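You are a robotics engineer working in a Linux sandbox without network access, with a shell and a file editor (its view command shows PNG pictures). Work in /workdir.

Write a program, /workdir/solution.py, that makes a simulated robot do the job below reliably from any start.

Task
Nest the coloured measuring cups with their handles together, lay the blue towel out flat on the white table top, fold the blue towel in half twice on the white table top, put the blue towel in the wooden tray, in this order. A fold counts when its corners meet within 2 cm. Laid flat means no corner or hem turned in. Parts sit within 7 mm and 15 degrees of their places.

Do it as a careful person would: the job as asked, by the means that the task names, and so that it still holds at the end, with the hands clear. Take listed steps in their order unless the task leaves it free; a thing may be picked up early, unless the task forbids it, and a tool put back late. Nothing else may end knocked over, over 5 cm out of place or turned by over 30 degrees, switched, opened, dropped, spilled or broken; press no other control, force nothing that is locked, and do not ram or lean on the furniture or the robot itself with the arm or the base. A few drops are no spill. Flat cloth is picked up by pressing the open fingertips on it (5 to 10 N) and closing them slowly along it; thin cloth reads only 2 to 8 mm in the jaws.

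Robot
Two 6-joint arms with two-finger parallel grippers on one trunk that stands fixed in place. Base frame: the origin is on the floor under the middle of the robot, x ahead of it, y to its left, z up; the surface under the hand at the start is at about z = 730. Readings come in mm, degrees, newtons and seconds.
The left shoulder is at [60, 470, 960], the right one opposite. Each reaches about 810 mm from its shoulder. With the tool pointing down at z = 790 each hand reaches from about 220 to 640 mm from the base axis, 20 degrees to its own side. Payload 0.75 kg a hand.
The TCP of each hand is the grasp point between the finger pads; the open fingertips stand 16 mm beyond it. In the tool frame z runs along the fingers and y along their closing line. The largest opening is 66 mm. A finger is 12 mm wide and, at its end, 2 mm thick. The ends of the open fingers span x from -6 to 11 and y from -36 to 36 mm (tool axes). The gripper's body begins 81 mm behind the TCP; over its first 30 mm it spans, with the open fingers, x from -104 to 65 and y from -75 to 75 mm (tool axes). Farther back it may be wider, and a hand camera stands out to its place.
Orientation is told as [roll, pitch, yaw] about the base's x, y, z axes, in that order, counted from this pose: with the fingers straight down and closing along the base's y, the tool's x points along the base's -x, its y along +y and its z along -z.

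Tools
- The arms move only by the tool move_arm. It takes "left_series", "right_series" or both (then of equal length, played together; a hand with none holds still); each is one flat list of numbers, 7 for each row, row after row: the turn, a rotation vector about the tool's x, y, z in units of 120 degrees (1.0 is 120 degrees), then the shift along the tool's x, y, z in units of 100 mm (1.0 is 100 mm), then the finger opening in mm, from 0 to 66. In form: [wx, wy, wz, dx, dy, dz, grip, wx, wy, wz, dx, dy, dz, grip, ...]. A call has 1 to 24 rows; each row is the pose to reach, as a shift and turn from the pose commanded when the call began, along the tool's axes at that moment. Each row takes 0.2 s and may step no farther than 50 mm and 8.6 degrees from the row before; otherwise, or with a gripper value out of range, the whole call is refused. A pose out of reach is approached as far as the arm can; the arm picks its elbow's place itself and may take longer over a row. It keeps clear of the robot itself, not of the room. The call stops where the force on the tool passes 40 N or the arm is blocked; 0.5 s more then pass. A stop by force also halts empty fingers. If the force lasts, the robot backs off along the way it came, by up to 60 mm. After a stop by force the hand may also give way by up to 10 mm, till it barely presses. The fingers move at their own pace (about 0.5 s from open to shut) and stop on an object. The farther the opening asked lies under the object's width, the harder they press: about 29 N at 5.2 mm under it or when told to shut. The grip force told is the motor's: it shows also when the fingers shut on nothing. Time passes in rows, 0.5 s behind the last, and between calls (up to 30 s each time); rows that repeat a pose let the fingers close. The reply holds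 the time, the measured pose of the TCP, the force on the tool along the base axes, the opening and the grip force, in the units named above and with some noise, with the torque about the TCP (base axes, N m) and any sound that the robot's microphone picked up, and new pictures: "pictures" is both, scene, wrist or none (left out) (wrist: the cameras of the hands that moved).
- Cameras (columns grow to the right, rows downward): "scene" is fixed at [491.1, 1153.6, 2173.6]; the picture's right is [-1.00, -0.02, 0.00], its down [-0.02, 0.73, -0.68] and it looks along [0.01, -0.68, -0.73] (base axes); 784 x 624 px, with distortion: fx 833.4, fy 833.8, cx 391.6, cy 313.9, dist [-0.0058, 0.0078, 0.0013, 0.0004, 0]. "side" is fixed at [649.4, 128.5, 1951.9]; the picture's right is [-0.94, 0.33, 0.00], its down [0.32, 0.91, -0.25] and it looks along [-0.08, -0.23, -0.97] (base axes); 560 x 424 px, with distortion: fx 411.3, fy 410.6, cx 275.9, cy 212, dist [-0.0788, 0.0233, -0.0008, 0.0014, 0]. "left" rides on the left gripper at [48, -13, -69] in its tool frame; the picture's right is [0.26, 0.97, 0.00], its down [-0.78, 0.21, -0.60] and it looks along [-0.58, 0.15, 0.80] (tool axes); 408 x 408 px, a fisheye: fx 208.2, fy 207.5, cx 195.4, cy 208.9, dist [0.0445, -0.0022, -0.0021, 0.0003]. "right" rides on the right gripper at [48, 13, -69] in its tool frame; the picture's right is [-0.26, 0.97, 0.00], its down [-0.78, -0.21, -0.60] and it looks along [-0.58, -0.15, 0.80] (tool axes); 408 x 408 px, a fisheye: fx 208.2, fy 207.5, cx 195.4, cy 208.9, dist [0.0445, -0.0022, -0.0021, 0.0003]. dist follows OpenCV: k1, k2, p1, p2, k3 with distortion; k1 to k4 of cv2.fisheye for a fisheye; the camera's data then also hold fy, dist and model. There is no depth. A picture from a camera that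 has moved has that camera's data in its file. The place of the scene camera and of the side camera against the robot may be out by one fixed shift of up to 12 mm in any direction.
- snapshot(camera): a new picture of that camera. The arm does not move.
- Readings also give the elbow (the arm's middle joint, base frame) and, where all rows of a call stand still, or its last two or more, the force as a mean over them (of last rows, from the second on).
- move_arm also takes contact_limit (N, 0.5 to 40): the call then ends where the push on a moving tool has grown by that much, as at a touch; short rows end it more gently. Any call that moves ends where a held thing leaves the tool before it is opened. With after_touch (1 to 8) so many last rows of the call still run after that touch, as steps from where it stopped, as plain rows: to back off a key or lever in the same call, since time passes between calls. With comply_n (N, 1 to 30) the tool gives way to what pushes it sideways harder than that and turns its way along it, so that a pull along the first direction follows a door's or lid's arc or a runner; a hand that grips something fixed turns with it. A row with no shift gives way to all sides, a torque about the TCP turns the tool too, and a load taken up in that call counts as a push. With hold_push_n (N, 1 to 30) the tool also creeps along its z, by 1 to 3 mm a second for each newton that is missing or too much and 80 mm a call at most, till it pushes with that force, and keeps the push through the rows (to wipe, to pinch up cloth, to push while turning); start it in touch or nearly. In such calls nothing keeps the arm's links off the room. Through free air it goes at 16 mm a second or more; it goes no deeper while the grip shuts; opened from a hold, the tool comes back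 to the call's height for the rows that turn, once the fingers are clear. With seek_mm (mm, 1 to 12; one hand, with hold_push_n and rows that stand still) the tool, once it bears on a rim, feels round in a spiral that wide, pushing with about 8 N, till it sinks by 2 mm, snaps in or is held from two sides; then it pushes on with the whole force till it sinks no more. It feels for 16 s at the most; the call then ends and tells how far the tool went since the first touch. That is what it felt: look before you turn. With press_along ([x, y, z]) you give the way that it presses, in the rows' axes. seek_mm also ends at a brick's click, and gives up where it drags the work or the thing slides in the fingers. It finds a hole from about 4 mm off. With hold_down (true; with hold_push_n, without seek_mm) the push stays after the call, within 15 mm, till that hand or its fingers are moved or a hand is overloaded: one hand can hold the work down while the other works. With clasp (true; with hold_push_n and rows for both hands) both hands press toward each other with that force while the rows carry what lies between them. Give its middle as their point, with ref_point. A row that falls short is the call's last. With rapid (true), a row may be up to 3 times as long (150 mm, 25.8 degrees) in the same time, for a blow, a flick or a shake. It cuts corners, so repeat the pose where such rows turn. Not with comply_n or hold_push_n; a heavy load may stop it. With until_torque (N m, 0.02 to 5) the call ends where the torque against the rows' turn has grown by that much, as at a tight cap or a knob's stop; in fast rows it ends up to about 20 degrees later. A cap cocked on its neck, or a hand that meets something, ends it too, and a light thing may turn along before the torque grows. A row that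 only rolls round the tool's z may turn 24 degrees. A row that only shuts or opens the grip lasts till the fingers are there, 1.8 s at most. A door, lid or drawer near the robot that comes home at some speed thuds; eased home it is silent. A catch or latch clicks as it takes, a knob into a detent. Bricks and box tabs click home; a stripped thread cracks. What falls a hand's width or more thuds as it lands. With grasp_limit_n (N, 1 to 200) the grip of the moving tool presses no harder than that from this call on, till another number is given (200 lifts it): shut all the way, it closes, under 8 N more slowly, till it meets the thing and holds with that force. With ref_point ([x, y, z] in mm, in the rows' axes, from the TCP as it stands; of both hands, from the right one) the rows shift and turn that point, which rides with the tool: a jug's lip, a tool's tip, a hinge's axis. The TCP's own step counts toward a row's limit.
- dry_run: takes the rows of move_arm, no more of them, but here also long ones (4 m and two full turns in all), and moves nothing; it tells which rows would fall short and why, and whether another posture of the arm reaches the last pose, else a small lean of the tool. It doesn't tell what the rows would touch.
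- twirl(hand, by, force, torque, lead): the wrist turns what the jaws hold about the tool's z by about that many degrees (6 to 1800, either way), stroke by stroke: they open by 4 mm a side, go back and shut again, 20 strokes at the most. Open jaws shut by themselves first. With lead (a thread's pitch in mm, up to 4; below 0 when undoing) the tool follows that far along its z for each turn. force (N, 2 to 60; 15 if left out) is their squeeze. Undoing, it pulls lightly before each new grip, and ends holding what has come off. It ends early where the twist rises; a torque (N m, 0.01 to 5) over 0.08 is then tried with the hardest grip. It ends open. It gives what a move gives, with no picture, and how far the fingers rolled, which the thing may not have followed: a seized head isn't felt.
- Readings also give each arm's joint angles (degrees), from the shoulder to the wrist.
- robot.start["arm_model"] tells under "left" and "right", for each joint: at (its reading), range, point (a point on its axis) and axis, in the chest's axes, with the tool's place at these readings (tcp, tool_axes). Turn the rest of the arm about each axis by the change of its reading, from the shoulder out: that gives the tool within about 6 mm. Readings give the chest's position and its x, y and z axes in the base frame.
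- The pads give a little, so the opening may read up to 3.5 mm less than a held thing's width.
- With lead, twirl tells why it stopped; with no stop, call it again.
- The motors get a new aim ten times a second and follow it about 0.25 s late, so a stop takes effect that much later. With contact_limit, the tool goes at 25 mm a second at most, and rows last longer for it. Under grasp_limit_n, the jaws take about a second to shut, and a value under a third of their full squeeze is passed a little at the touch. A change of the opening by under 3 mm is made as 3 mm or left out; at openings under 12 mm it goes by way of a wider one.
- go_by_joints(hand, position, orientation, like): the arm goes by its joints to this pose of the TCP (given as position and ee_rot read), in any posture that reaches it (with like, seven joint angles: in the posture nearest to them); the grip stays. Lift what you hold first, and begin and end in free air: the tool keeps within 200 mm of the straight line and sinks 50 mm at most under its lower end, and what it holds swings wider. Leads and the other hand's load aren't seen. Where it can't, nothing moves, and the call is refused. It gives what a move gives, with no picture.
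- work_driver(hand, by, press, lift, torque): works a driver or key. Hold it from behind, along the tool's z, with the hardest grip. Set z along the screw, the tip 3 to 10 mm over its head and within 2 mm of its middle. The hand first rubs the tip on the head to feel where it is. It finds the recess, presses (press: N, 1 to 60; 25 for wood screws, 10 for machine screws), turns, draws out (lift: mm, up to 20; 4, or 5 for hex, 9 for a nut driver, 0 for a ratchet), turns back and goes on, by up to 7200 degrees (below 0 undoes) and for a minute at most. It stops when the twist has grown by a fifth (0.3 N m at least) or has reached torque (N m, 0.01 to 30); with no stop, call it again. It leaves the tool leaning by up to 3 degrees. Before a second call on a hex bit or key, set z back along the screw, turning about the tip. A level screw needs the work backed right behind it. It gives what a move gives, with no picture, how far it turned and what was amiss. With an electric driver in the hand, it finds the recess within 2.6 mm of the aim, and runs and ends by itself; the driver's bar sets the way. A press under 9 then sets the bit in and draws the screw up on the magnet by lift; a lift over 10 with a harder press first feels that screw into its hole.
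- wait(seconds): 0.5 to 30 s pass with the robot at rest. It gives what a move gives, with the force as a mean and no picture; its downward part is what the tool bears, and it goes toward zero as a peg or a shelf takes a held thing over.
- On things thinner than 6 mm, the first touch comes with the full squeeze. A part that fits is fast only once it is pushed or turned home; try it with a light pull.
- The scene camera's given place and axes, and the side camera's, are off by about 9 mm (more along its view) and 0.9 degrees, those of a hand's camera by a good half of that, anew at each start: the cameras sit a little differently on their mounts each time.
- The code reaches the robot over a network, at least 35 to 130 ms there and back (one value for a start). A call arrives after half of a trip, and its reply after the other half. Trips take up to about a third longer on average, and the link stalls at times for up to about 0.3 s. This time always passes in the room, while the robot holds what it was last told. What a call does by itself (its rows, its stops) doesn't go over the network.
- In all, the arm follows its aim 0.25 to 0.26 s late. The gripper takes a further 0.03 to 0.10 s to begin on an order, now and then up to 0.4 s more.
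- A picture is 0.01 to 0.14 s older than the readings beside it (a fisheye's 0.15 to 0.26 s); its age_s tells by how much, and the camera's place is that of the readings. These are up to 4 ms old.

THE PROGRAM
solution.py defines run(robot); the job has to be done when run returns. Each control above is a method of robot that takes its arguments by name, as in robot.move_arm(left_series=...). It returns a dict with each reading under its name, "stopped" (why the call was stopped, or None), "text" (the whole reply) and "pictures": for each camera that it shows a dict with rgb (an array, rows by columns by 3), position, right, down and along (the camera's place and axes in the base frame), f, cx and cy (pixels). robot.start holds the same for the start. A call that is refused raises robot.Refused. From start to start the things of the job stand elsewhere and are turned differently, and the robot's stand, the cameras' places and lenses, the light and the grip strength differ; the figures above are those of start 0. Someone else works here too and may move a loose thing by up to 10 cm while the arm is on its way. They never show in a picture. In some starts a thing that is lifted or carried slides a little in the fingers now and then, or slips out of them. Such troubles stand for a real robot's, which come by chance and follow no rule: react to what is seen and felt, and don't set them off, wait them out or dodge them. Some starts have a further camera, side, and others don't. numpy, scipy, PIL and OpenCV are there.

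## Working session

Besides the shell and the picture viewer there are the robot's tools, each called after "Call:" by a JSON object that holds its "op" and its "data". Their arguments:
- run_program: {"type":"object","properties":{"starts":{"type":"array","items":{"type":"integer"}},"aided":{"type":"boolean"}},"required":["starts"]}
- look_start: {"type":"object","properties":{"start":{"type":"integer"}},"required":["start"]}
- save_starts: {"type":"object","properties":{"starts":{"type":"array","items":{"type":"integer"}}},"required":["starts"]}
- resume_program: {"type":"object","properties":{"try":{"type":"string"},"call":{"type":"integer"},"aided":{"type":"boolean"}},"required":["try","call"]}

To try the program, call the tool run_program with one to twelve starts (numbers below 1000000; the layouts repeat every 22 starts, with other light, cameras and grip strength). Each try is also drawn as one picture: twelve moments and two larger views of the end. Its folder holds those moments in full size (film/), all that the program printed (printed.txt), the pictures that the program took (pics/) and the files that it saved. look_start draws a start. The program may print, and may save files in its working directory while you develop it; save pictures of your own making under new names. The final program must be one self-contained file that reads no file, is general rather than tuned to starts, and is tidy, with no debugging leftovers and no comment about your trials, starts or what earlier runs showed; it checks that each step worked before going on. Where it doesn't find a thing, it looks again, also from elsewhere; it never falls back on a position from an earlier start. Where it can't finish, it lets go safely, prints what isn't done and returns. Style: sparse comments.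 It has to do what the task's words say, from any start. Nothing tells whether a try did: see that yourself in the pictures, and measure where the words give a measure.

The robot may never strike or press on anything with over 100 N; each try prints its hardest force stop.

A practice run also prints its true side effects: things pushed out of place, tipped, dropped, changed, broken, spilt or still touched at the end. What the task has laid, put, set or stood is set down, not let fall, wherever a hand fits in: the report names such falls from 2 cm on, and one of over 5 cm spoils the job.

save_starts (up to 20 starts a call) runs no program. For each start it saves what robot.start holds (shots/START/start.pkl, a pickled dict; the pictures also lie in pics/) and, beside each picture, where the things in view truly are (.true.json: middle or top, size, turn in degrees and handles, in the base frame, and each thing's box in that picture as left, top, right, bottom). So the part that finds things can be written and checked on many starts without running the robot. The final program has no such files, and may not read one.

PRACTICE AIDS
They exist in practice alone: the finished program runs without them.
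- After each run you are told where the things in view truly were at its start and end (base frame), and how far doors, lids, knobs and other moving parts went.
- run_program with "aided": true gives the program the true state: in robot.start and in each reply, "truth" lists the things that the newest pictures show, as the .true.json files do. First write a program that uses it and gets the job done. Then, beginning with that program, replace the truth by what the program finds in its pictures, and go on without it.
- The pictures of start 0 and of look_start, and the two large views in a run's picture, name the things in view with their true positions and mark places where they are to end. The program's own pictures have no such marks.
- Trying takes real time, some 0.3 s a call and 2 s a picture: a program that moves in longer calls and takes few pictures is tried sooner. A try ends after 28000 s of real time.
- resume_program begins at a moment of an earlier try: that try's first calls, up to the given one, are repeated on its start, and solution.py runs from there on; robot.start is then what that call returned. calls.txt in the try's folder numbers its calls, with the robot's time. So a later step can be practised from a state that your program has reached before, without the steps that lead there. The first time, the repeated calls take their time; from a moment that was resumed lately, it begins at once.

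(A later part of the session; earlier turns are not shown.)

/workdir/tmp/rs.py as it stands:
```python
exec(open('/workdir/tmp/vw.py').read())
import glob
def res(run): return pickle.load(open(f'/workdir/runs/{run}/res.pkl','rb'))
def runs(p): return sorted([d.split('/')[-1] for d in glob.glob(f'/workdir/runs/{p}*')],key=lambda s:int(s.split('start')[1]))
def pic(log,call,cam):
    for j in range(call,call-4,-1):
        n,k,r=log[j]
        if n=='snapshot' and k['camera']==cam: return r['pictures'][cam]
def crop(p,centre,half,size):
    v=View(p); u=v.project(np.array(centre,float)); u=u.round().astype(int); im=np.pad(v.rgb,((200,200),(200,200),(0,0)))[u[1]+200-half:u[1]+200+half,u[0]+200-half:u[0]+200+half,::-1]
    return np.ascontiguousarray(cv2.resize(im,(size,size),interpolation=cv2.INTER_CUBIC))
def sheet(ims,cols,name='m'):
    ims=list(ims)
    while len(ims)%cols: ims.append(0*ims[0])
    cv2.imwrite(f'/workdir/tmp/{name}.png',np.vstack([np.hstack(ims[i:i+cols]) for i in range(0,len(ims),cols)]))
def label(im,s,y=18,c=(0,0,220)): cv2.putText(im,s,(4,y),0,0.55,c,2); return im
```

```bash
cd /workdir; cat src/p2_arm.py; cat src/p1_geom.py | head -160; cat src/p9_run.py
```

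```text
# ---------------------------------------------------------------- arms

JOINTS = [0, 1, 3, 4, 5, 6]
STIFFNESS = np.array([3700.0, 3700.0, 4500.0, 2000.0, 2000.0, 1000.0])  # N mm per degree
STAND_FRONT, STAND_TOP = 187.0, 855.0


def finger_points(opening, side):
    """Points on the edges of one finger, in the tool's frame."""
    s = np.linspace(0, 1, 12)[:, None, None]
    tip = np.array([[-6, 0, 15], [11, 0, 15], [-6, 3, 15], [11, 3, 15]])
    root = np.array([[-22, 0, -62], [22, 0, -62], [-22, 44, -62], [22, 44, -62]])
    return (tip + s * (root - tip) + [0, opening / 2, 0]).reshape(-1, 3) * [1, side, 1]


HAND = np.vstack([finger_points(50, -1), finger_points(50, 1),
                  [[x, y, -58] for x in (35, 68) for y in (-32, 0, 32)],
                  [[x, side * y, -81] for x, y in ((-104, 10), (-60, 45), (0, 75), (35, 55), (65, 10)) for side in (-1, 1)],
                  [[-104, 0, -125]],
                  [50 * heading(angle) + UP * z for angle in range(0, 360, 45) for z in (-130, -200)]])


def clearance(T):
    """How far the hand, in one pose or each of many, stays from the robot's stand."""
    x, z = (T[..., k, :3] @ HAND.T + T[..., k, 3:] for k in (0, 2))
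    return np.where(z < STAND_TOP, x - STAND_FRONT, 999).min(-1)


class Arm:
    """Kinematics of one arm. errors holds those of its joint readings, camera mount and base, six each."""

    def __init__(self, name, start):
        model, chest = start["arm_model"][name], np.array(start["chest position"], float).round()
        self.name = name
        self.zero = np.array(model["at"])[JOINTS]
        self.points = np.array(model["point"])[JOINTS] + chest
        self.axes = unit(np.array(model["axis"])[JOINTS])
        self.limits = np.array(model["range"])[JOINTS]
        self.home = pose(model["tcp"] + chest, Rotation.from_matrix(np.array(model["tool_axes"]).T).as_matrix())
        self.shoulder = self.points[1]
        self.errors = np.zeros(18)
        self.blur = 0.0
        self.read(start)
        self.mount = inv(self.forward(self.q)) @ View(start["pictures"][name]).pose
        self.goal = self.q.copy()
        self.aim = None
        self.way = np.zeros(6)
        self.offset = np.zeros(3)
        self.grip = OPEN

    def forward(self, q, jacobian=False):
        R, t, axes, points = np.eye(3), np.zeros(3), [], []
        for axis, point, angle in zip(self.axes, self.points, q - self.zero):
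            axes.append(R @ axis)
            points.append(R @ point + t)
            R = R @ turn(axis * angle)
            t = points[-1] - R @ point
        T = pose(t, R) @ self.home
        if not jacobian:
            return T
        axes = np.array(axes)
        return T, np.vstack([np.radians(np.cross(axes, T[:3, 3] - points).T), axes.T])

    def miss(self, q, target):
        T, J = self.forward(q, True)
        return np.r_[target[:3, 3] - T[:3, 3], turn_of(target[:3, :3] @ T[:3, :3].T)], J

    def solve(self, target, q=None):
        """Joint readings at which the tool truly has this pose; None if out of reach."""
        q = (self.goal if q is None else q) + self.errors[:6]
        target = inv(self.base(self.errors)) @ shifted(target, self.offset)
        for _ in range(40):
            e, J = self.miss(q, target)
            if np.abs(e).max() < 0.01:
                q = q - self.errors[:6]
                return q if self.room(q) > 0 else None
            step = np.linalg.solve(J.T @ J + 1e-3 * np.eye(6), J.T @ e)
            q = q + step * min(1, 15 / np.abs(step).max())
        return None

    def seed(self, target):
        """Joint angles near those of a usual posture for this pose."""
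        azimuth = bearing(target[:3, 3] - self.shoulder)
        roll = wrap(bearing(-target[:3, 0]) - azimuth)
        side = np.sign(self.axes[0, 2])
        return np.array([side * azimuth, 30, 80, 0, 70, -side * roll])

    def room(self, q):
        """Least distance to a joint's limit or to the stretched elbow."""
        spare = np.minimum(q - self.limits[:, 0], self.limits[:, 1] - q) - 1
        return min(spare.min(), q[2] + self.errors[2] - 24)

    def read(self, reply):
        told = np.array(reply[self.name + "_joint angles"])[JOINTS]
        R = Rotation.from_euler("xyz", reply[self.name + "_ee_rot"], degrees=True).as_matrix() @ DOWN
        e, J = self.miss(told, pose(reply[self.name + "_position"], R))
        self.q = told + np.linalg.solve(J.T @ J + 2 * np.eye(6), J.T @ e)
        self.width, self.squeeze = reply[self.name + "_width"], reply[self.name + "_grasp_force"]
        self.force = np.array(reply.get(self.name + "_mean force", reply[self.name + "_ft_force"]))

    def base(self, errors):
        return pose(self.shoulder) @ nudge(errors[12:]) @ pose(-self.shoulder)

    def tool(self, q=None):
        return self.base(self.errors) @ self.forward((self.q if q is None else q) + self.errors[:6])

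    def wanted(self):
        return shifted(self.tool(self.goal), -self.offset)

    def trim(self, height=True):
        """Makes up, from now on, for what the tool misses its goal by in free air."""
        error = (self.tool() - self.wanted())[:3, 3]
        self.offset[:2] -= (0.7 * error[:2]).clip(-2.5, 2.5)
        self.offset[2] = (self.offset[2] - height * error[2]).clip(-9, 9)

    def holds(self):
        return self.grip == 0 and self.width > 0.8

    def camera(self, q, errors=None):
        errors = self.errors if errors is None else errors
        return self.base(errors) @ self.forward(q + errors[:6]) @ self.mount @ nudge(errors[6:12])

    def lag(self, q, way):
        """How far each joint stays off its aim when it moves the given way (-1 to 1)."""
        T = self.forward(q)
        reach = norm((T[:3, 3] - 200 * T[:3, 2] - self.shoulder)[:2])
        rising = np.array([-0.15, 0.35, -0.1, -0.13, -0.25, -0.2])
        falling = np.array([0.15, 0.0052 * reach, 0.85, 0.13, 0.25, 0.2])
        return (rising + falling) / 2 + way * (rising - falling) / 2

    def aims(self, goals, push=0.0):
        """Joint aims that make the soft joints follow these goals, pressing down with push newtons."""
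        aims = []
        for q in goals:
            step = q - self.goal
            self.way = np.where(np.abs(step) > 0.02, np.sign(step), self.way)
            self.goal = q
            torque = -push * np.degrees(self.forward(q, True)[1][2])
            aims.append(q - self.lag(q, self.way) + torque / STIFFNESS)
        return aims


class Rig:
    """Moves the arms in the true frame and takes their pictures."""

    def __init__(self, robot):
        self.robot = robot
        self.left, self.right = self.arms = [Arm(name, robot.start) for name in ("left", "right")]
        self.stopped = None

    def note(self, reply):
        for arm in self.arms:
            arm.read(reply)
        self.stopped = reply["stopped"] or ("out of reach" if "out of reach" in reply["text"] else None)

    def command(self, arm, aim):
        """Goes by the joints; unlike rows, this does not depend on what was commanded before."""
        T = arm.forward(aim)
        angles = Rotation.from_matrix(T[:3, :3] @ DOWN).as_euler("xyz", degrees=True)
        try:
            self.note(self.robot.go_by_joints(hand=arm.name, position=T[:3, 3].tolist(), orientation=angles.tolist(),
                                              like=np.insert(aim, 2, 0).tolist()))
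        except self.robot.Refused as refusal:
            self.stopped = str(refusal)
        arm.aim = arm.q.copy() if self.stopped else aim

    def jump(self, arm, q):
        self.command(arm, arm.aims([q])[0])
        self.check_stop([arm])

    def check_stop(self, arms):
        """After a stop the arms are told to stay where they are."""
        reason = self.stopped
        if reason:
            for arm in arms:
                arm.goal, arm.way = arm.q.copy(), np.zeros(6)
                self.command(arm, arm.aims([arm.goal])[0])
            raise Trouble(f"move stopped: {reason}")

    def send(self, aims, grips=None, landed=False, **options):
        """Plays joint aims, given per arm as lists of equal length, with an opening for each.

        Cloth that buckles between fingers on the table counts as lost now and then; landed plays on through that.
        """
        arms, rows = list(aims), []
        last = {arm: arm.aim for arm in arms}
        for k in range(len(aims[arms[0]])):
            steps = [gap(arm.forward(last[arm]), arm.forward(aims[arm][k])) for arm in arms]
            parts = max(1, *(math.ceil(max(d / 46, a / 8)) for d, a in steps))
            for s in np.arange(1, parts + 1) / parts:
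                rows.append({arm: (last[arm] + s * (aims[arm][k] - last[arm]),
                                   grips[arm][k] if grips and arm in grips else arm.grip) for arm in arms})
            last = {arm: aims[arm][k] for arm in arms}
        while rows:
            series, played = {}, 24
            for arm in arms:
                origin, numbers = inv(arm.forward(arm.aim)), []
                for row in rows[:played]:
                    arm.aim, arm.grip = row[arm]
                    T = origin @ arm.forward(arm.aim)
                    numbers += [*turn_of(T[:3, :3]) / 120, *T[:3, 3] / 100, arm.grip]
                series[arm.name + "_series"] = [float(x) for x in numbers]
            self.note(self.robot.move_arm(**series, **options))
            lost = landed and re.search(r"row (\d+).*left the tool", self.stopped or "")
            if lost:
                played = int(lost[1])
                for arm in arms:
                    self.command(arm, rows[played - 1][arm][0])
            else:
                self.check_stop(arms)
            rows = rows[played:]

    def follow(self, paths, step=35.0, swing=7.0):
        """Takes each arm along straight lines through its list of poses, all arms in step."""
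        goals = {arm: [arm.goal] for arm in paths}
        last = {arm: arm.wanted() for arm in paths}
        for targets in zip(*paths.values()):
            targets = dict(zip(paths, targets))
            gaps = [gap(last[arm], T) for arm, T in targets.items()]
            count = max(1, *(math.ceil(max(d / step, a / swing)) for d, a in gaps))
            for arm, T in targets.items():
                for s in np.arange(1, count + 1) / count:
                    q = arm.solve(blend(last[arm], T, s), goals[arm][-1])
                    if q is None:
                        raise Trouble(f"the {arm.name} hand cannot reach {T[:3, 3].round()}")
                    goals[arm].append(q)
            last = targets
        self.send({arm: arm.aims(qs[1:]) for arm, qs in goals.items()})

    def move(self, arm, *targets, **pace):
        self.follow({arm: targets}, **pace)

    def travel(self, goals):
        """Takes each arm to its joint angles along a straight line in joint space."""
        count = 1
        for arm, q in goals.items():
            arm.offset[:2] = 0
            poses = [arm.forward(arm.goal + s * (q - arm.goal)) for s in np.linspace(0, 1, 9)]
            d, a = np.max([gap(A, B) for A, B in zip(poses, poses[1:])], 0) * 8
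            count = max(count, math.ceil(d / 42), math.ceil(a / 7.5))
        shares = np.arange(1, count + 1) / count
        self.send({arm: arm.aims([arm.goal + s * (q - arm.goal) for s in shares]) for arm, q in goals.items()})

    def lower(self, targets, heights, step=4.0):
        """Descends in stages to these heights over the targets; the first stage has to end in free air."""
        for stage, height in enumerate(heights):
            for arm in targets if stage else ():
                arm.trim(height=stage == 1)
            self.follow({arm: [shifted(T, UP * height)] for arm, T in targets.items()}, step=step)

    def fingers(self, arms, opening, step=OPEN):
        rows = max(1, int(min(abs(arm.grip - opening) for arm in arms) / step))
        grips = {arm: np.linspace(arm.grip, opening, rows + 1)[1:] for arm in arms}
        self.send({arm: [arm.aim] * rows for arm in arms}, grips)

    def look(self, *arms):
        """Pictures from the hands at rest, with their cameras' true poses."""
        self.note(self.robot.wait(seconds=0.5))
        views = [View(self.robot.snapshot(camera=arm.name)["pictures"][arm.name]) for arm in arms]
        for view, arm in zip(views, arms):
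            view.arm, view.q, view.opening, view.pose = arm, arm.q.copy(), arm.width, arm.camera(arm.q)
        return [balance(view) for view in views]
"""Nest the measuring cups, spread the towel, fold it twice and put it in the tray.

Lengths are in mm, angles in degrees, poses are 4x4 matrices in the base frame.
"""
import itertools
import math
import re

import cv2
import numpy as np
from scipy.ndimage import binary_fill_holes, maximum_filter1d
from scipy.spatial.transform import Rotation

TABLE = 730.0
UP = np.array([0.0, 0.0, 1.0])
DOWN = np.diag([-1.0, 1.0, -1.0])
TIP = 14.5
OPEN = 66.0


class Trouble(Exception):
    """A step did not work out."""


# ---------------------------------------------------------------- geometry

def pose(p=(0, 0, 0), R=None):
    T = np.eye(4)
    T[:3, 3] = p
    if R is not None:
        T[:3, :3] = R
    return T


def turn(vector):
    return cv2.Rodrigues(np.radians(np.asarray(vector, float)))[0]


def turn_of(R):
    return Rotation.from_matrix(R).as_rotvec(degrees=True)


def nudge(x):
    return pose(x[:3], turn(x[3:]))


def inv(T):
    return pose(-T[:3, :3].T @ T[:3, 3], T[:3, :3].T)


def carry(T, points):
    return np.asarray(points, float) @ T[:3, :3].T + T[:3, 3]


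def shifted(T, by):
    return pose(by) @ T


def blend(A, B, s):
    R = A[:3, :3] @ turn(s * turn_of(A[:3, :3].T @ B[:3, :3]))
    return pose(A[:3, 3] + s * (B[:3, 3] - A[:3, 3]), R)


def gap(A, B):
    return norm(A[:3, 3] - B[:3, 3]), norm(turn_of(A[:3, :3].T @ B[:3, :3]))


def norm(v):
    return np.linalg.norm(v, axis=-1)


def unit(v):
    v = np.asarray(v, float)
    return v / (norm(v)[..., None] + 1e-12)


def heading(angle):
    return np.array([math.cos(math.radians(angle)), math.sin(math.radians(angle)), 0.0])


def bearing(v):
    return math.degrees(math.atan2(v[1], v[0]))


def wrap(angle):
    return (angle + 180) % 360 - 180


def at(xy, z):
    return np.array([xy[0], xy[1], z], float)


def hand_pose(p, yaw, lean=0.0, toward=None):
    """Fingers down, camera looking toward yaw; the fingertips lean toward the given bearing."""
    axis = heading((yaw if toward is None else toward) - 90)
    return pose(p, turn(axis * lean) @ turn(UP * yaw) @ DOWN)


def sample(image, uv):
    uv = np.asarray(uv, np.float32)
    return cv2.remap(image, uv[..., 0], uv[..., 1], cv2.INTER_LINEAR)


class View:
    """A picture with its lens and the pose of its camera."""

    def __init__(self, picture):
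        self.rgb = np.asarray(picture["rgb"])
        axes = np.array([picture["right"], picture["down"], picture["along"]], float).T
        self.pose = pose(picture["position"], Rotation.from_matrix(axes).as_matrix())
        self.focal = np.array([picture["f"], picture.get("fy", picture["f"])])
        self.centre = np.array([picture["cx"], picture["cy"]])
        self.dist = np.array(picture.get("dist", [0] * 5), float)
        self.fisheye = picture.get("model") == "fisheye"

    def pixels(self, X):
        """Pixels of points given in the camera's frame."""
        k = self.dist
        if self.fisheye:
            r = np.hypot(X[..., 0], X[..., 1]) + 1e-9
            t = np.minimum(np.arctan2(r, X[..., 2]), 1.6)
            t2 = t * t
            xy = X[..., :2] * (t * (1 + t2 * (k[0] + t2 * (k[1] + t2 * (k[2] + t2 * k[3])))) / r)[..., None]
        else:
            z = np.maximum(X[..., 2], 1e-3)
            x, y = X[..., 0] / z, X[..., 1] / z
            r2 = np.minimum(x * x + y * y, 1.5)
            g = 1 + r2 * (k[0] + r2 * (k[1] + r2 * k[4]))
            xy = np.stack([x * g + 2 * k[2] * x * y + k[3] * (r2 + 2 * x * x),
                           y * g + 2 * k[3] * x * y + k[2] * (r2 + 2 * y * y)], -1)
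        return xy * self.focal + self.centre

    def project(self, points):
        return self.pixels(carry(inv(self.pose), points))

    def rays(self, uv):
        xy = (np.asarray(uv, float).reshape(-1, 2) - self.centre) / self.focal
        if self.fisheye:
            k, seen = self.dist, norm(xy) + 1e-9
            t = seen
            for _ in range(8):
                t = seen / (1 + t**2 * (k[0] + t**2 * (k[1] + t**2 * (k[2] + t**2 * k[3]))))
            d = np.c_[xy * (np.sin(t) / seen)[:, None], np.cos(t)]
        else:
            xy = cv2.undistortPoints(xy[:, None], np.eye(3), self.dist)[:, 0]
            d = unit(np.c_[xy, np.ones(len(xy))])
        return d @ self.pose[:3, :3].T

    def on_plane(self, uv, z):
        d, eye = self.rays(uv), self.pose[:3, 3]
        return eye + d * ((z - eye[2]) / np.minimum(d[:, 2], -1e-3))[:, None]



# ---------------------------------------------------------------- the job

def run(robot):
    rig = Rig(robot)
    nesting = Nesting(rig)
    towel = Towel(rig, nesting.cups)
    undone = []
    try:
        nesting.survey()
        nesting.nest()
    except (Trouble, robot.Refused) as trouble:
        undone.append(f"nesting the cups ({trouble}), and all of the towel's steps")
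    if not undone:
        try:
            park(rig, *rig.arms)
            towel.finish()
        except (Trouble, robot.Refused) as trouble:
            undone.append(f"folding and stowing the towel ({trouble})")
    try:
        park(rig, *rig.arms)
    except (Trouble, robot.Refused) as trouble:
        undone.append(f"parking the hands ({trouble})")
    print("Not done: " + "; ".join(undone) if undone else "Done.")
```

```bash
cd /workdir; ls runs | tr '\n' ' '; echo; for f in dev/e1[0-9].py dev/x1.py dev/x2.py; do echo "== $f"; head -c 900 $f; done; cat tmp/y.py; ls tmp/q; cat tmp/q/$(ls tmp/q | tail -1); sed -n 1,40p tmp/dry2.py
```

```text
003_start0 004_start0 004_start1 004_start2 004_start7 005_start0 006_start0 006_start17 006_start3 006_start5 007_start0 007_start17 007_start3 007_start5 008_start0 008_start1 009_start1 009_start6 010_start0 010_start1 011_start0 012_start0 013_start0 014_start0 015_start0 016_start0 017_start0 018_start0 019_start0 020_start0 021_start0 022_start0 023_start0 024_start0 025_start0 026_start0 027_start0 028_start0 029_start0 030_start0 031_start0 032_start0 033_start0 034_start0 035_start0 036_start0 037_start0 038_start0 039_start0 040_start0 041_start0 042_start0 043_start0 044_start0 044_start1 044_start10 044_start13 044_start16 044_start17 044_start2 044_start3 044_start4 044_start5 044_start6 044_start7 045_start16 046_start0 046_start1 046_start10 046_start13 046_start16 046_start17 046_start2 046_start3 046_start4 046_start5 046_start6 046_start7 047_start10 048_start6 049_start11 049_start12 049_start13 049_start14 049_start15 049_start18 049_start19 049_start2 049_start20 049_start21 049_start8 049_start9 050_start22 050_start24 050_start25 050_start30 050_start31 050_start32 050_start33 050_start35 050_start36 050_start38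 050_start41 050_start43 051_start22 052_start22 053_start22 054_start44 054_start45 054_start46 054_start47 054_start53 054_start54 054_start57 054_start58 054_start60 054_start61 054_start62 054_start63 055_start64 055_start65 055_start66 055_start67 055_start68 055_start69 055_start70 055_start71 055_start72 055_start73 055_start74 055_start75 056_start72 057_start72 058_start72 059_start72 060_start72 061_start72 062_start72 063_start72 
== dev/e10.py

def run(robot):
    rec=Rec(robot)
    try:
        rig=resume(rec,'028_start0',452); G=gauge('010_start0'); L,R=rig.arms
        for a in rig.arms: rig.jump(a,a.goal)
        c=tw(rec,G,'c')
        m=c.mean(0)-(68,0,0); m[2]=TABLE; P={R:fingertips(m,0)}; park(rig,L)
        hover(rig,P); alight(rig,P,66); rub(rig,P,22,3); d=tw(rec,G,'first'); print('   moved',(d-c).round().tolist()); shots(rig,'right')
        rig.move(R,shifted(P[R],UP*10),shifted(P[R],UP*14)); rig.fingers([R],60); rig.move(R,*[shifted(P[R],UP*h) for h in (10,6,3,2)]); d=tw(rec,G,'again'); print('   moved',(d-c).round().tolist())
        rub(rig,P,0,3); report(rig); shots(rig,'right'); d=tw(rec,G,'second'); print('   moved',(d-c).round().tolist())
        rig.move(R,shifted(P[R],UP*10),shifted(P[R],UP*80),step=15); shots(rig,'right','scene'); meets(tw(rec,G,'lifting'))
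        rig.move(R,shifted(P[R],UP*200),step=20)== dev/e11.py

def run(robot):
    rec=Rec(robot)
    try:
        rig=resume(rec,'031_start0',493); G=gauge('010_start0'); L,R=rig.arms
        c=tw(rec,G,'c'); P={R:fingertips(np.array([436,-196,TABLE]),10)}; park(rig,L)
        hover(rig,P); alight(rig,P,64); shots(rig,'right'); rub(rig,P,0,4); report(rig); shots(rig,'right'); d=tw(rec,G,'shut'); print('   moved',(d-c).round().tolist())
        def way(pts,**k): rig.move(R,*[fingertips(np.array([x,y,TABLE+z]),yaw,lean,yaw+90) for x,y,z,yaw,lean in pts],**k)
        way([(436,-196,10,10,0),(436,-190,80,10,0),(430,-100,200,10,0),(430,-100,260,10,0)],step=20); report(rig); shots(rig,'right','scene'); meets(tw(rec,G,'up'))
        way([(560,-400,260,-60,10),(700,-498,250,-90,30)],step=25); shots(rig,'right','scene'); meets(tw(rec,G,'over'))
        way([(690,-498,200,-90,30),(640,-498,170,-90,30),(540,-498,100,-90,35),(455,-498,22,-90,38)],step=15); re== dev/e12.py

def run(robot):
    rec=Rec(robot)
    try:
        rig=resume(rec,'025_start0',427); G=gauge('010_start0'); L,R=rig.arms
        c=tw(rec,G,'c'); c[:,2]=TABLE; m=c.mean(0); b=bearing(c[0]+c[3]-c[1]-c[2]); w=386
        B=lambda p,z,b,roll: bar_poses(rig,at(p,TABLE+z),b,w,roll,(0,0),(0,0))
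        P=B(m,0,b,0); hover(rig,P); alight(rig,P,50); rub(rig,P,0); report(rig)
        b2=78; d=heading(b2-90); F=np.array([410,-85,0])-73*d
        bar_path(rig,[B(m,10,b,0),B(m,40,b,0),B(m,110,b,0),B(F+185*d,150,b2,10)],step=20)
        bar_path(rig,[B(F+s*d,z,b2,r) for s,z,r in((175,125,10),(145,105,15),(105,80,20),(55,35,25),(20,10,28))],step=15); report(rig)
        rig.fingers([L,R],22); rig.follow({a:[shifted(a.wanted(),-15*d+UP*15),shifted(a.wanted(),-25*d+UP*70)] for a in P},step=15)
        look2(rig,360); c=tw(rec,G,'released'); meets(c); c[:,2]=TABLE
        b=bearing(c[0]+c[3]-c[1]-c[2])== dev/e13.py

def run(robot):
    rec=Rec(robot)
    try:
        rig=resume(rec,'033_start0',440); G=gauge('010_start0'); L,R=rig.arms
        c=tw(rec,G,'c'); c[:,2]=TABLE
        b=bearing(c[0]+c[3]-c[1]-c[2])+90; m=c.mean(0)+75*heading(b); w=112; print(b,m)
        B=lambda p,z,b,roll,l=(34,6): bar_poses(rig,at(p,TABLE+z),b,w,roll,l,(0,180))
        P=B(m,0,b,0); hover(rig,P); alight(rig,P,66); rub(rig,P,24,3); d=tw(rec,G,'first'); print('   moved',(d-c).round().tolist())
        rig.follow({a:[shifted(T,UP*h) for h in (8,11)] for a,T in P.items()}); rig.fingers([L,R],48); rig.follow({a:[shifted(T,UP*h) for h in (8,5,3,2)] for a,T in P.items()}); shots(rig,'right')
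        rub(rig,P,0,3); report(rig); shots(rig,'right'); d=tw(rec,G,'shut'); print('   moved',(d-c).round().tolist())
        d=heading(45); E=np.array([400,-100,0])
        bar_path(rig,[B(m,10,b,0),B(m,80,b,0),B(m,200,b,0),B(E+225*d,== dev/e14.py

def run(robot):
    rec=Rec(robot)
    try:
        rig=resume(rec,'025_start0',415); G=gauge('010_start0'); L,R=rig.arms
        w=norm(tip_of(L.wanted())-tip_of(R.wanted())); th=8; d=heading(-th); n=heading(90-th); H=np.array([440,-90,0])-146*d
        def pr(s,z): return [outstretched(a,H+s*d+k*w/2*n+UP*(TABLE+z),-k*45-th) for a,k in ((L,1),(R,-1))]
        run2(rig,[pr(375,310)]); run2(rig,[pr(*p) for p in ((369,255),(349,242),(279,235),(159,135),(54,30),(41,3))],step=20)
        rub(rig,{L:shifted(L.wanted(),-25*heading(-45-th)),R:shifted(R.wanted(),-25*heading(45-th))},55,5); rise(rig,[L,R])
        look2(rig); c=tw(rec,G,'flat'); sides(c); c[:,2]=TABLE
        m=c.mean(0); b=bearing(c[2]+c[3]-c[0]-c[1]); w=252
        B=lambda p,z,b,roll,l: bar_poses(rig,at(p,TABLE+z),b,w,roll,l,(0,0))
        l=(33,-28); P=B(m,0,b,0,l); print([strain(a,T) for a,T in P.items()]); hover(rig,P); al== dev/e15.py

def run(robot):
    rec=Rec(robot)
    try:
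        rig=resume(rec,'025_start0',415); G=gauge('010_start0'); L,R=rig.arms
        w=norm(tip_of(L.wanted())-tip_of(R.wanted())); th=8; d=heading(-th); n=heading(90-th); H=np.array([440,-90,0])-146*d
        def pr(s,z): return [outstretched(a,H+s*d+k*w/2*n+UP*(TABLE+z),-k*45-th) for a,k in ((L,1),(R,-1))]
        run2(rig,[pr(375,310)]); run2(rig,[pr(*p) for p in ((369,255),(349,242),(279,235),(159,135),(54,30),(41,3))],step=20)
        rub(rig,{L:shifted(L.wanted(),-25*heading(-45-th)),R:shifted(R.wanted(),-25*heading(45-th))},55,5); rise(rig,[L,R])
        c=tw(rec,G,'flat'); sides(c); c[:,2]=TABLE
        m=c.mean(0); b=bearing(c[2]+c[3]-c[0]-c[1]); w=252
        B=lambda p,z,b,roll,l: bar_poses(rig,at(p,TABLE+z),b,w,roll,l,(0,0))
        l=(33,-28); P=B(m,0,b,0,l); hover(rig,P); alight(rig,P,50); rub(rig,P,0); report(rig); e=tw(rec,G,'== dev/e16.py

def run(robot):
    rec=Rec(robot)
    try:
        rig=resume(rec,'036_start0',459); G=gauge('010_start0'); L,R=rig.arms
        c=tw(rec,G,'c'); d=heading(30); E=at(c.mean(0),TABLE)-140*d+107*heading(120); park(rig,L)
        pin=E+54*d; P={R:scoop_pose(pin,d,-60,66)}
        hover(rig,P); alight(rig,P,66); shots(rig,'right'); ws=np.linspace(66,0,14)[1:]
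        stroke(rig,R,[shifted(scoop_pose(pin,d,-60,max(w,6)),UP*2) for w in ws],ws,4); report(rig); shots(rig,'right'); e=tw(rec,G,'shut'); print('   moved',(e-c).round().tolist())
        def way(pts,**k): rig.move(R,*[easy(R,fingertips(at(p,TABLE+z),yaw,lean,yaw+90)) for p,z,yaw,lean in pts],**k)
        E=pin; T=carry(G,(555,-499,0)); n=heading(87); Z=T-73*n
        way([(E,12,-60,20),(E-10*d,50,-60,20)],step=15); report(rig); shots(rig,'right','scene'); meets(tw(rec,G,'up'))
        way([(E+(-35,-40,0),70,-40,20),(E+(-30,-110,0),8== dev/e17.py

def run(robot):
    rec=Rec(robot)
    try:
        rig=resume(rec,'036_start0',459); G=gauge('010_start0'); L,R=rig.arms
        c=tw(rec,G,'c'); d=heading(165); O=at(c.mean(0),TABLE); park(rig,L)
        depth=36; w0=55; pin=O+depth*d; P={R:scoop_pose(pin,d,75,w0,lean=28)}
        hover(rig,P); alight(rig,P,w0); ws=np.linspace(w0,0,12)[1:]
        stroke(rig,R,[shifted(scoop_pose(pin,d,75,max(w,6),top=12,lean=28),UP*2) for w in ws],ws,4); report(rig); shots(rig,'right'); e=tw(rec,G,'shut')
        def way(pts,**k): rig.move(R,*[easy(R,fingertips(at(p,TABLE+z),yaw,lean,yaw+90)) for p,z,yaw,lean in pts],**k)
        E=pin; T=carry(G,(555,-499,0)); n=heading(33); S=T+145*n
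        way([(E,12,75,10),(E+10*d,60,75,5),(E+60*d,170,75,0),(E+70*d+(0,-30,0),260,70,0),(S,280,-50,0)],step=25); tw(rec,G,'over')
        way([(S-s*n,z+6,-50,r) for s,z,r in ((0,240,0),(15,221,5),(50,207,10),(100,172,== dev/e18.py

def run(robot):
    rec=Rec(robot)
    try:
        rig=resume(rec,'036_start0',459); G=gauge('010_start0'); L,R=rig.arms
        c=tw(rec,G,'c'); d=heading(-10); O=at(c.mean(0),TABLE)-140*heading(30)+211*heading(120); park(rig,L)
        pin=O+45*d; P={R:scoop_pose(pin,d,-100,66,lean=-8)}
        hover(rig,P); alight(rig,P,66); shots(rig,'right'); ws=np.linspace(66,0,14)[1:]
        stroke(rig,R,[shifted(scoop_pose(pin,d,-100,max(w,6),top=18,lean=-8),UP*2) for w in ws],ws,4); report(rig); shots(rig,'right'); e=tw(rec,G,'shut'); print('   moved',(e-c).round().tolist())
        def way(pts,**k): rig.move(R,*[easy(R,fingertips(at(p,TABLE+z),yaw,lean,yaw+90)) for p,z,yaw,lean in pts],**k)
        E=pin; T=carry(G,(555,-499,0)); n=heading(33); S=T+140*n; d=heading(-26)
        way([(E,12,-100,15),(E+10*d,60,-100,5),(E+60*d,170,-100,0),(E+90*d,250,-100,0)],step=20); report(rig); shots(rig,'r== dev/e19.py

def run(robot):
    rec=Rec(robot)
    try:
        rig=resume(rec,'036_start0',459); G=gauge('010_start0'); L,R=rig.arms
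        c=tw(rec,G,'c'); d=heading(165); park(rig,L)
        for k,(depth,mode) in enumerate(((40,"rev"),(34,"rev"),(34,"roll"),(42,"roll"),(28,"rev"))):
            O=at(c.mean(0),TABLE); pin=O+depth*d; w0=depth+16; print('=====',depth,mode,spread4(c)); lean=30 if k==0 else 22
            P={R:scoop_pose(pin,d,75,w0,lean=lean)}
            hover(rig,P); alight(rig,P,w0); ws=np.linspace(w0,0,int(w0/5)+1)[1:]
            stroke(rig,R,[shifted(scoop_pose(pin,d,75,max(w,6),top=12,lean=lean),UP*2) for w in ws],ws,4); print('   w',R.width,R.squeeze)
            T=R.wanted(); rig.move(R,shifted(T,UP*12),shifted(T,UP*70+20*d),step=20); k==0 and rig.move(R,shifted(T,UP*90+(-20,-110,0)),step=15); shots(rig,'right'); tw(rec,G,'up')
            pin=pin+(np.array([-20,-120,0]) i== dev/x1.py
RUN,CALL='055_start72',427
def run(robot):
    global QUIET; QUIET=True
    rec=Rec(robot); rig=resume(rec,RUN,CALL); G=gauge(RUN); T=Towel(rig,[]); fold=FOLDS[0]
    cr=[e for e in pickle.load(open(f'/workdir/runs/{RUN}/res.pkl','rb')) if e['label']=='crease' and e['call']<CALL][-1]
    ends,leans=cr['ends'],cr['leans']; middle=ends.mean(0); width=norm(ends[1]-ends[0]); al=unit(ends[1]-ends[0]); asd=np.cross(UP,al); lying=bearing(al)+90
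    a=carry(G,cr['o']['own_corners']); order=sorted(range(4),key=lambda j:((a[j]-middle)@al>0,(a[j]-middle)@asd<0))
    d,n=heading(-12),heading(78); place=at((340,-25),TABLE)
    def see():
        rec.snapshot(camera='scene'); c=carry(G,truth_towel(rec)['own_corners'])[order]; t=np.array([tip_of(x.tool()) for x in rig.arms])[[0,0,1,1]]
        return ' '.join('%d,%d,%d'%tuple(v) for v in np.c_[(c-t)@d,(c-t)@n,c[:,2]-730].round())
    def st(s,h,roll=15== dev/x2.py
RUN,CALL='055_start72',427
def run(robot):
    global QUIET; QUIET=True
    rec=Rec(robot); rig=resume(rec,RUN,CALL); G=gauge(RUN); L,R=rig.arms
    def wait(s): rig.note(rec.wait(seconds=s))
    def corners():
        rec.snapshot(camera='scene'); return carry(G,truth_towel(rec)['own_corners'])
    def ear(name):
        c=corners(); u,v=unit(at(c[2]-c[1],0)),unit(at(c[0]-c[1],0)); dg=unit(u+v); c0=at(c[0]+c[2]-c[1],TABLE)
        say(name,'z',(c[:,2]-730).round(),'sides',round(norm((c[3]-c[0])[:2])),round(norm((c[3]-c[2])[:2]))); return c,dg
    def over(p,dg,yaw,opening):
        T=fingertips(p-25*dg,yaw); hover(rig,{R:T},opening); rig.lower({R:T},[20,10,5]); rig.move(R,fingertips(p+UP*4,yaw),step=5); rig.move(R,fingertips(p+UP*2,yaw))
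    def press(n): rig.send({R:R.aims([R.goal]*2,n)},landed=True)
    try:
        rub(rig,rig.arms,52,4); rise(rig,rig.arms); park(rig,L)
        c,dg=exec(open('/workdir/tmp/rs.py').read())
def ysheet(rs,cols=6,size=300,only=None,half=110):
    ims=[]
    for r in rs:
        r=runs(r)[0]; log=load(r)
        for e in res(r):
            if 'tips' not in e or only and not re.match(only,e['label']): continue
            for j in range(e['call']-2,e['call']+1):
                n,k,x=log[j]
                if n!='snapshot' or any(log[i][0]!='snapshot' for i in range(j,e['call']+1)): continue
                p=x['pictures'][k['camera']]; o=[t for t in things(x) if 'towel' in t['name']]
                if k['camera'] in('scene','side'): im=crop(p,o[0]['centre'] if o else (420,-90,760),half if k['camera']=='scene' else int(half*0.75),size)
                else: im=np.ascontiguousarray(cv2.resize(p['rgb'][...,::-1],(size,size),interpolation=cv2.INTER_AREA if size<408 else cv2.INTER_CUBIC))
                ims.append(label(im,r[:3]+' '+e['label']))
    sheet(ims,cols)
if __name__=='__main__':
    a=[x for x in sys.argv[1:] if '=' not in x]; k={x.split('=')[0]:(int(x.split('=')[1]) if x.split('=')[1].isdigit() else x.split('=')[1]) for x in sys.argv[1:] if '=' in x}; ysheet(a,**k)
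01.done
02.done
03.done
06.done
07.done
08.done
FOLDS[0].trailing=35; FOLDS[0].place=(375,-105)
T.finish1(); T.side_scoop(inset=(30,38),push=8,leans=(-12,20)); T.udrape(); T.uclose(back=36); T.uopen2(); T.pat(); T.scan()
exec(open('/workdir/tmp/vw.py').read())
log=load('025_start0'); base=[r for n,k,r in log if 'left_width' in r][-1]
from scipy.spatial import ConvexHull
from scipy.optimize import nnls
PARTS=[np.vstack([finger_points(50,-1),finger_points(50,1)])[[0,1,2,3,44,45,46,47,48,49,50,51,92,93,94,95]],np.array([[x,y,z] for x in (35,68) for y in (-32,32) for z in (-58,-100)],float),
  np.array([[x,side*y,z] for x,y in ((-104,10),(-60,45),(0,75),(35,55),(65,10)) for side in (-1,1) for z in (-81,-111)],float),np.array([45*heading(a)+UP*z for a in range(0,360,45) for z in (-111,-230)])]
def hulld(A,B):
    M=np.vstack([np.c_[A.T,-B.T],1e3*np.r_[np.ones(len(A)),np.zeros(len(B))],1e3*np.r_[np.zeros(len(A)),np.ones(len(B))]]); M[:3]-=np.outer(A.mean(0),np.r_[np.ones(len(A)),-np.ones(len(B))])
    return nnls(M,np.r_[0,0,0,1e3,1e3])[1]
def apart(A,B):
    if min(norm(carry(A,(0,0,z))-carry(B,(0,0,z))) for z in (0,-100,-200))>330: return 120
    return min(hulld(carry(A,a),carry(B,b)) for a in PARTS for b in PARTS)
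class FR(Rig):
    def __init__(s):
        s.arms=[mkarm(a) for a in copy.deepcopy(log[-1][2]['arms'])]; s.left,s.right=s.arms; s.left.offset=np.zeros(3); s.right.offset=np.zeros(3); s.stopped=None; s.robot=s; s.t=0; s.close={}
    def wait(s,seconds): s.t+=seconds
    def note(s,r): pass
    def look(s,*a): s.t+=1; return [None]
    def send(s,aims,grips=None,landed=False,**k):
        for arm,qs in aims.items():
            Q=np.array([arm.aim]+list(qs)); st=np.abs(np.diff(Q,axis=0)).max()
            for q in qs:
                T=arm.tool(q); w=T[:3,3]-200*T[:3,2]
                if clearance(T)<0 or (w[0]<165 and w[2]<1050 and abs(w[1])<380) or q[4]<12 or st>14 or arm.room(q)<1 or (s.tw.heights is not None and s.tw.touches(T) and s.label!='stow') or (arm is s.right and w[1]<s.tw.tray[1,3]-150): print('     !',s.label,arm.name,'tip',tip_of(T).round(),'wrist',w.round(),'q',q.round(),'step',round(st),'touch',s.tw.touches(T)); break
            arm.aim=qs[-1]; arm.q=arm.goal.copy()
            if grips and arm in grips: arm.grip=grips[arm][-1]
            arm.width=max(arm.grip,3); arm.squeeze=8
        s.t+=0.7+0.2*len(qs)
        d=min(apart(*[a.tool(aims[a][k] if a in aims else a.q) for a in s.arms]) for k in range(len(qs))); s.close[s.label]=min(s.close.get(s.label,999),round(d))
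class C:
    def __init__(s,p,inw,sq=True): s.tip=s.apex=at(p,TABLE); s.inward=inw; s.square=sq; s.blunt=2; s.angle=90

class FC:
    mask=np.ones(MAP.shape[:2],np.uint8); corners=[]; views=[]; shade=None
    def bites(s,c,o): return [(c.tip+11*heading(c.inward+45*k)+30*heading(c.inward-45*k),c.inward+45*k) for k in (1,-1)]
    def hem(s,a,b): return 0.9
    def rectangle(s): return s.box
note=probe=lambda *a,**k:None
QUIET=False; _p=say
def print(*a,**k): (a and str(a[0]).startswith('     !')) and _p(*a)
```

```bash
cd /workdir; cat runs/063_start72/printed.txt; cat runs/061_start72/printed.txt; grep -n "^def \|^class \|^[A-Z_]* *=" src/p4_cups.py src/p3_sight.py; sed -n '/^def strain/,/^class /p' src/p4_cups.py | head -70
```

```text
half 623 q 304 q3 304 [[104, 3, 1], [97, -1, 2], [-200, -2, 1], [-172, 16, 1]] top 742.0 [65.8, 66.0]
pins [468.2  95.9 730. ] [352.8   6.4 730. ] strain [500, 523]
scooped 640 q 265 q3 265 [[84, 6, 1], [90, 8, 18], [-174, -14, 1], [-151, 8, 1]] top 762.0 [3.5, 2.9]
uhang 649 q 265 q3 260 [[0, -21, 294], [-2, -17, 311], [1, 38, 57], [-16, 13, 48]] top 1051.0 [3.4, 2.0]
ulaid 655 q 212 q3 212 [[53, -18, 128], [47, -17, 145], [-99, 35, 1], [-116, 7, 14]] top 882.0 [3.4, 2.0]
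low [[361.  86. 731.]
 [344.  58. 744.]] hands [array([512.,  15., 863.]), array([ 508., -134.,  862.])]
closed 663 q 67 q3 59 [[17, -5, 7], [17, -4, 25], [-35, 9, 1], [-46, -23, 14]] top 762.0 [3.4, 2.0]
opened 667 q 54 q3 46 [[12, 0, 3], [12, -8, 24], [-24, 9, 1], [-36, -22, 14]] top 758.0 [29.9, 30.2]
free 669 q 54 q3 44 [[13, 0, 3], [10, -8, 26], [-23, 8, 1], [-35, -23, 14]] top 759.0 [30.0, 30.4]
patted 683 q 43 q3 29 [[6, 1, 3], [9, -8, 3], [-15, 8, 1], [-27, -24, 14]] top 752.0 [19.1, 30.4]
after 685 q 41 q3 23 [[7, -1, 3], [6, -6, 4], [-13, 7, 1], [-25, -25, 14]] top 752.0 [19.0, 30.4]
clock 7542 7742
half 623 q 305 q3 305 [[105, 2, 1], [96, -2, 2], [-201, 0, 1], [-171, 15, 1]] top 743.0 [65.8, 66.0]
pins [472.6  98.2 730. ] [342.4  -0.6 730. ] strain [498, 530]
scooped 639 q 262 q3 262 [[85, 7, 6], [88, 6, 13], [-173, -13, 1], [-148, 7, 1]] top 757.0 [4.6, 5.8]
uhang 647 q 261 q3 259 [[-2, -14, 293], [-2, -14, 299], [4, 28, 43], [-16, 4, 39]] top 1045.0 [4.2, 2.3]
ulaid 654 q 220 q3 220 [[58, -13, 129], [56, -14, 134], [-115, 26, 1], [-122, -3, 15]] top 877.0 [4.1, 2.3]
low [[337.  75. 731.]
 [330.  46. 745.]] hands [array([511.,  21., 858.]), array([ 509., -143.,  862.])]
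closed 661 q 53 q3 53 [[11, -13, 11], [11, -12, 19], [-21, 26, 1], [-29, -3, 15]] top 762.0 [4.1, 2.3]
opened 665 q 46 q3 46 [[17, -13, 4], [-5, -11, 9], [-11, 23, 1], [-19, -6, 15]] top 756.0 [45.6, 45.6]
quarter 668 q 46 q3 46 [[18, -13, 4], [-7, -11, 6], [-10, 23, 1], [-18, -6, 15]] top 756.0 [45.6, 45.6]
clock 6676 6855
src/p4_cups.py:4:PARK = {"left": ((300, 330, 1000), -30), "right": ((300, -330, 1000), 30)}
src/p4_cups.py:5:SURVEY = {"left": [((270, 290, 900), -35, 8), ((400, 260, 930), -60, 0), ((520, 240, 930), -140, -8),
src/p4_cups.py:9:BITE = 10.0
src/p4_cups.py:10:PAD = 2.5
src/p4_cups.py:11:AJAR = 22.0
src/p4_cups.py:12:FLOOR = 4.0
src/p4_cups.py:13:DROP = 10.0
src/p4_cups.py:17:def reach_for(arm, target):
src/p4_cups.py:21:def go(rig, arm, target):
src/p4_cups.py:30:def park(rig, *arms):
src/p4_cups.py:34:def strain(arm, T):
src/p4_cups.py:39:class Pinch:
src/p4_cups.py:59:class Nesting:
src/p3_sight.py:5:CUP_KINDS = [("red", 59.85, 46.6, -12, 9, 0.40), ("orange", 44.9, 45.9, 10, 31, 0.62),
src/p3_sight.py:9:HANDLE = 50.0
src/p3_sight.py:10:WALL = 2.0
src/p3_sight.py:11:CELL = 2.0
src/p3_sight.py:12:GRID = np.stack(np.meshgrid(np.arange(100, 920, CELL), np.arange(-420, 440, CELL), [TABLE]), -1)[:, :, 0]
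src/p3_sight.py:15:def peak(scores, near=None, within=None):
src/p3_sight.py:22:def balance(view):
src/p3_sight.py:40:def unblocked(view):
src/p3_sight.py:50:class Cup:
src/p3_sight.py:196:def misfit(view, seen, edges):
src/p3_sight.py:201:def robust_fit(residuals, x, spread, noise, rounds=4, mean=0.0):
src/p3_sight.py:212:def standing(x, y, yaw, foot=TABLE):
src/p3_sight.py:216:def yaw_of(T):
src/p3_sight.py:220:def blue_of(view):
src/p3_sight.py:224:def stamp(image, point, radius, value):
src/p3_sight.py:229:def bare_table(views, cups):
src/p3_sight.py:248:def on_grid(image, points):
src/p3_sight.py:255:ERROR_SPREAD = np.array([1.2, 0.5, 0.6, 3.5, 3.5, 3.5, 0.6, 0.6, 0.6, 0.4, 0.4, 0.4, 5, 5, 4, 0.4, 0.4, 0.01])
src/p3_sight.py:256:TIP_CORNERS = np.array([[8.5, -33.4, 13.8], [8.5, 33.4, 13.8]])
src/p3_sight.py:259:def seat_camera(arm, views):
src/p3_sight.py:280:def calibrate(rig, cups, views):
def strain(arm, T):
    """Distance from the shoulder to the wrist."""
    return norm(T[..., :3, 3] - 200 * T[..., :3, 2] - arm.shoulder)


class Pinch:
```

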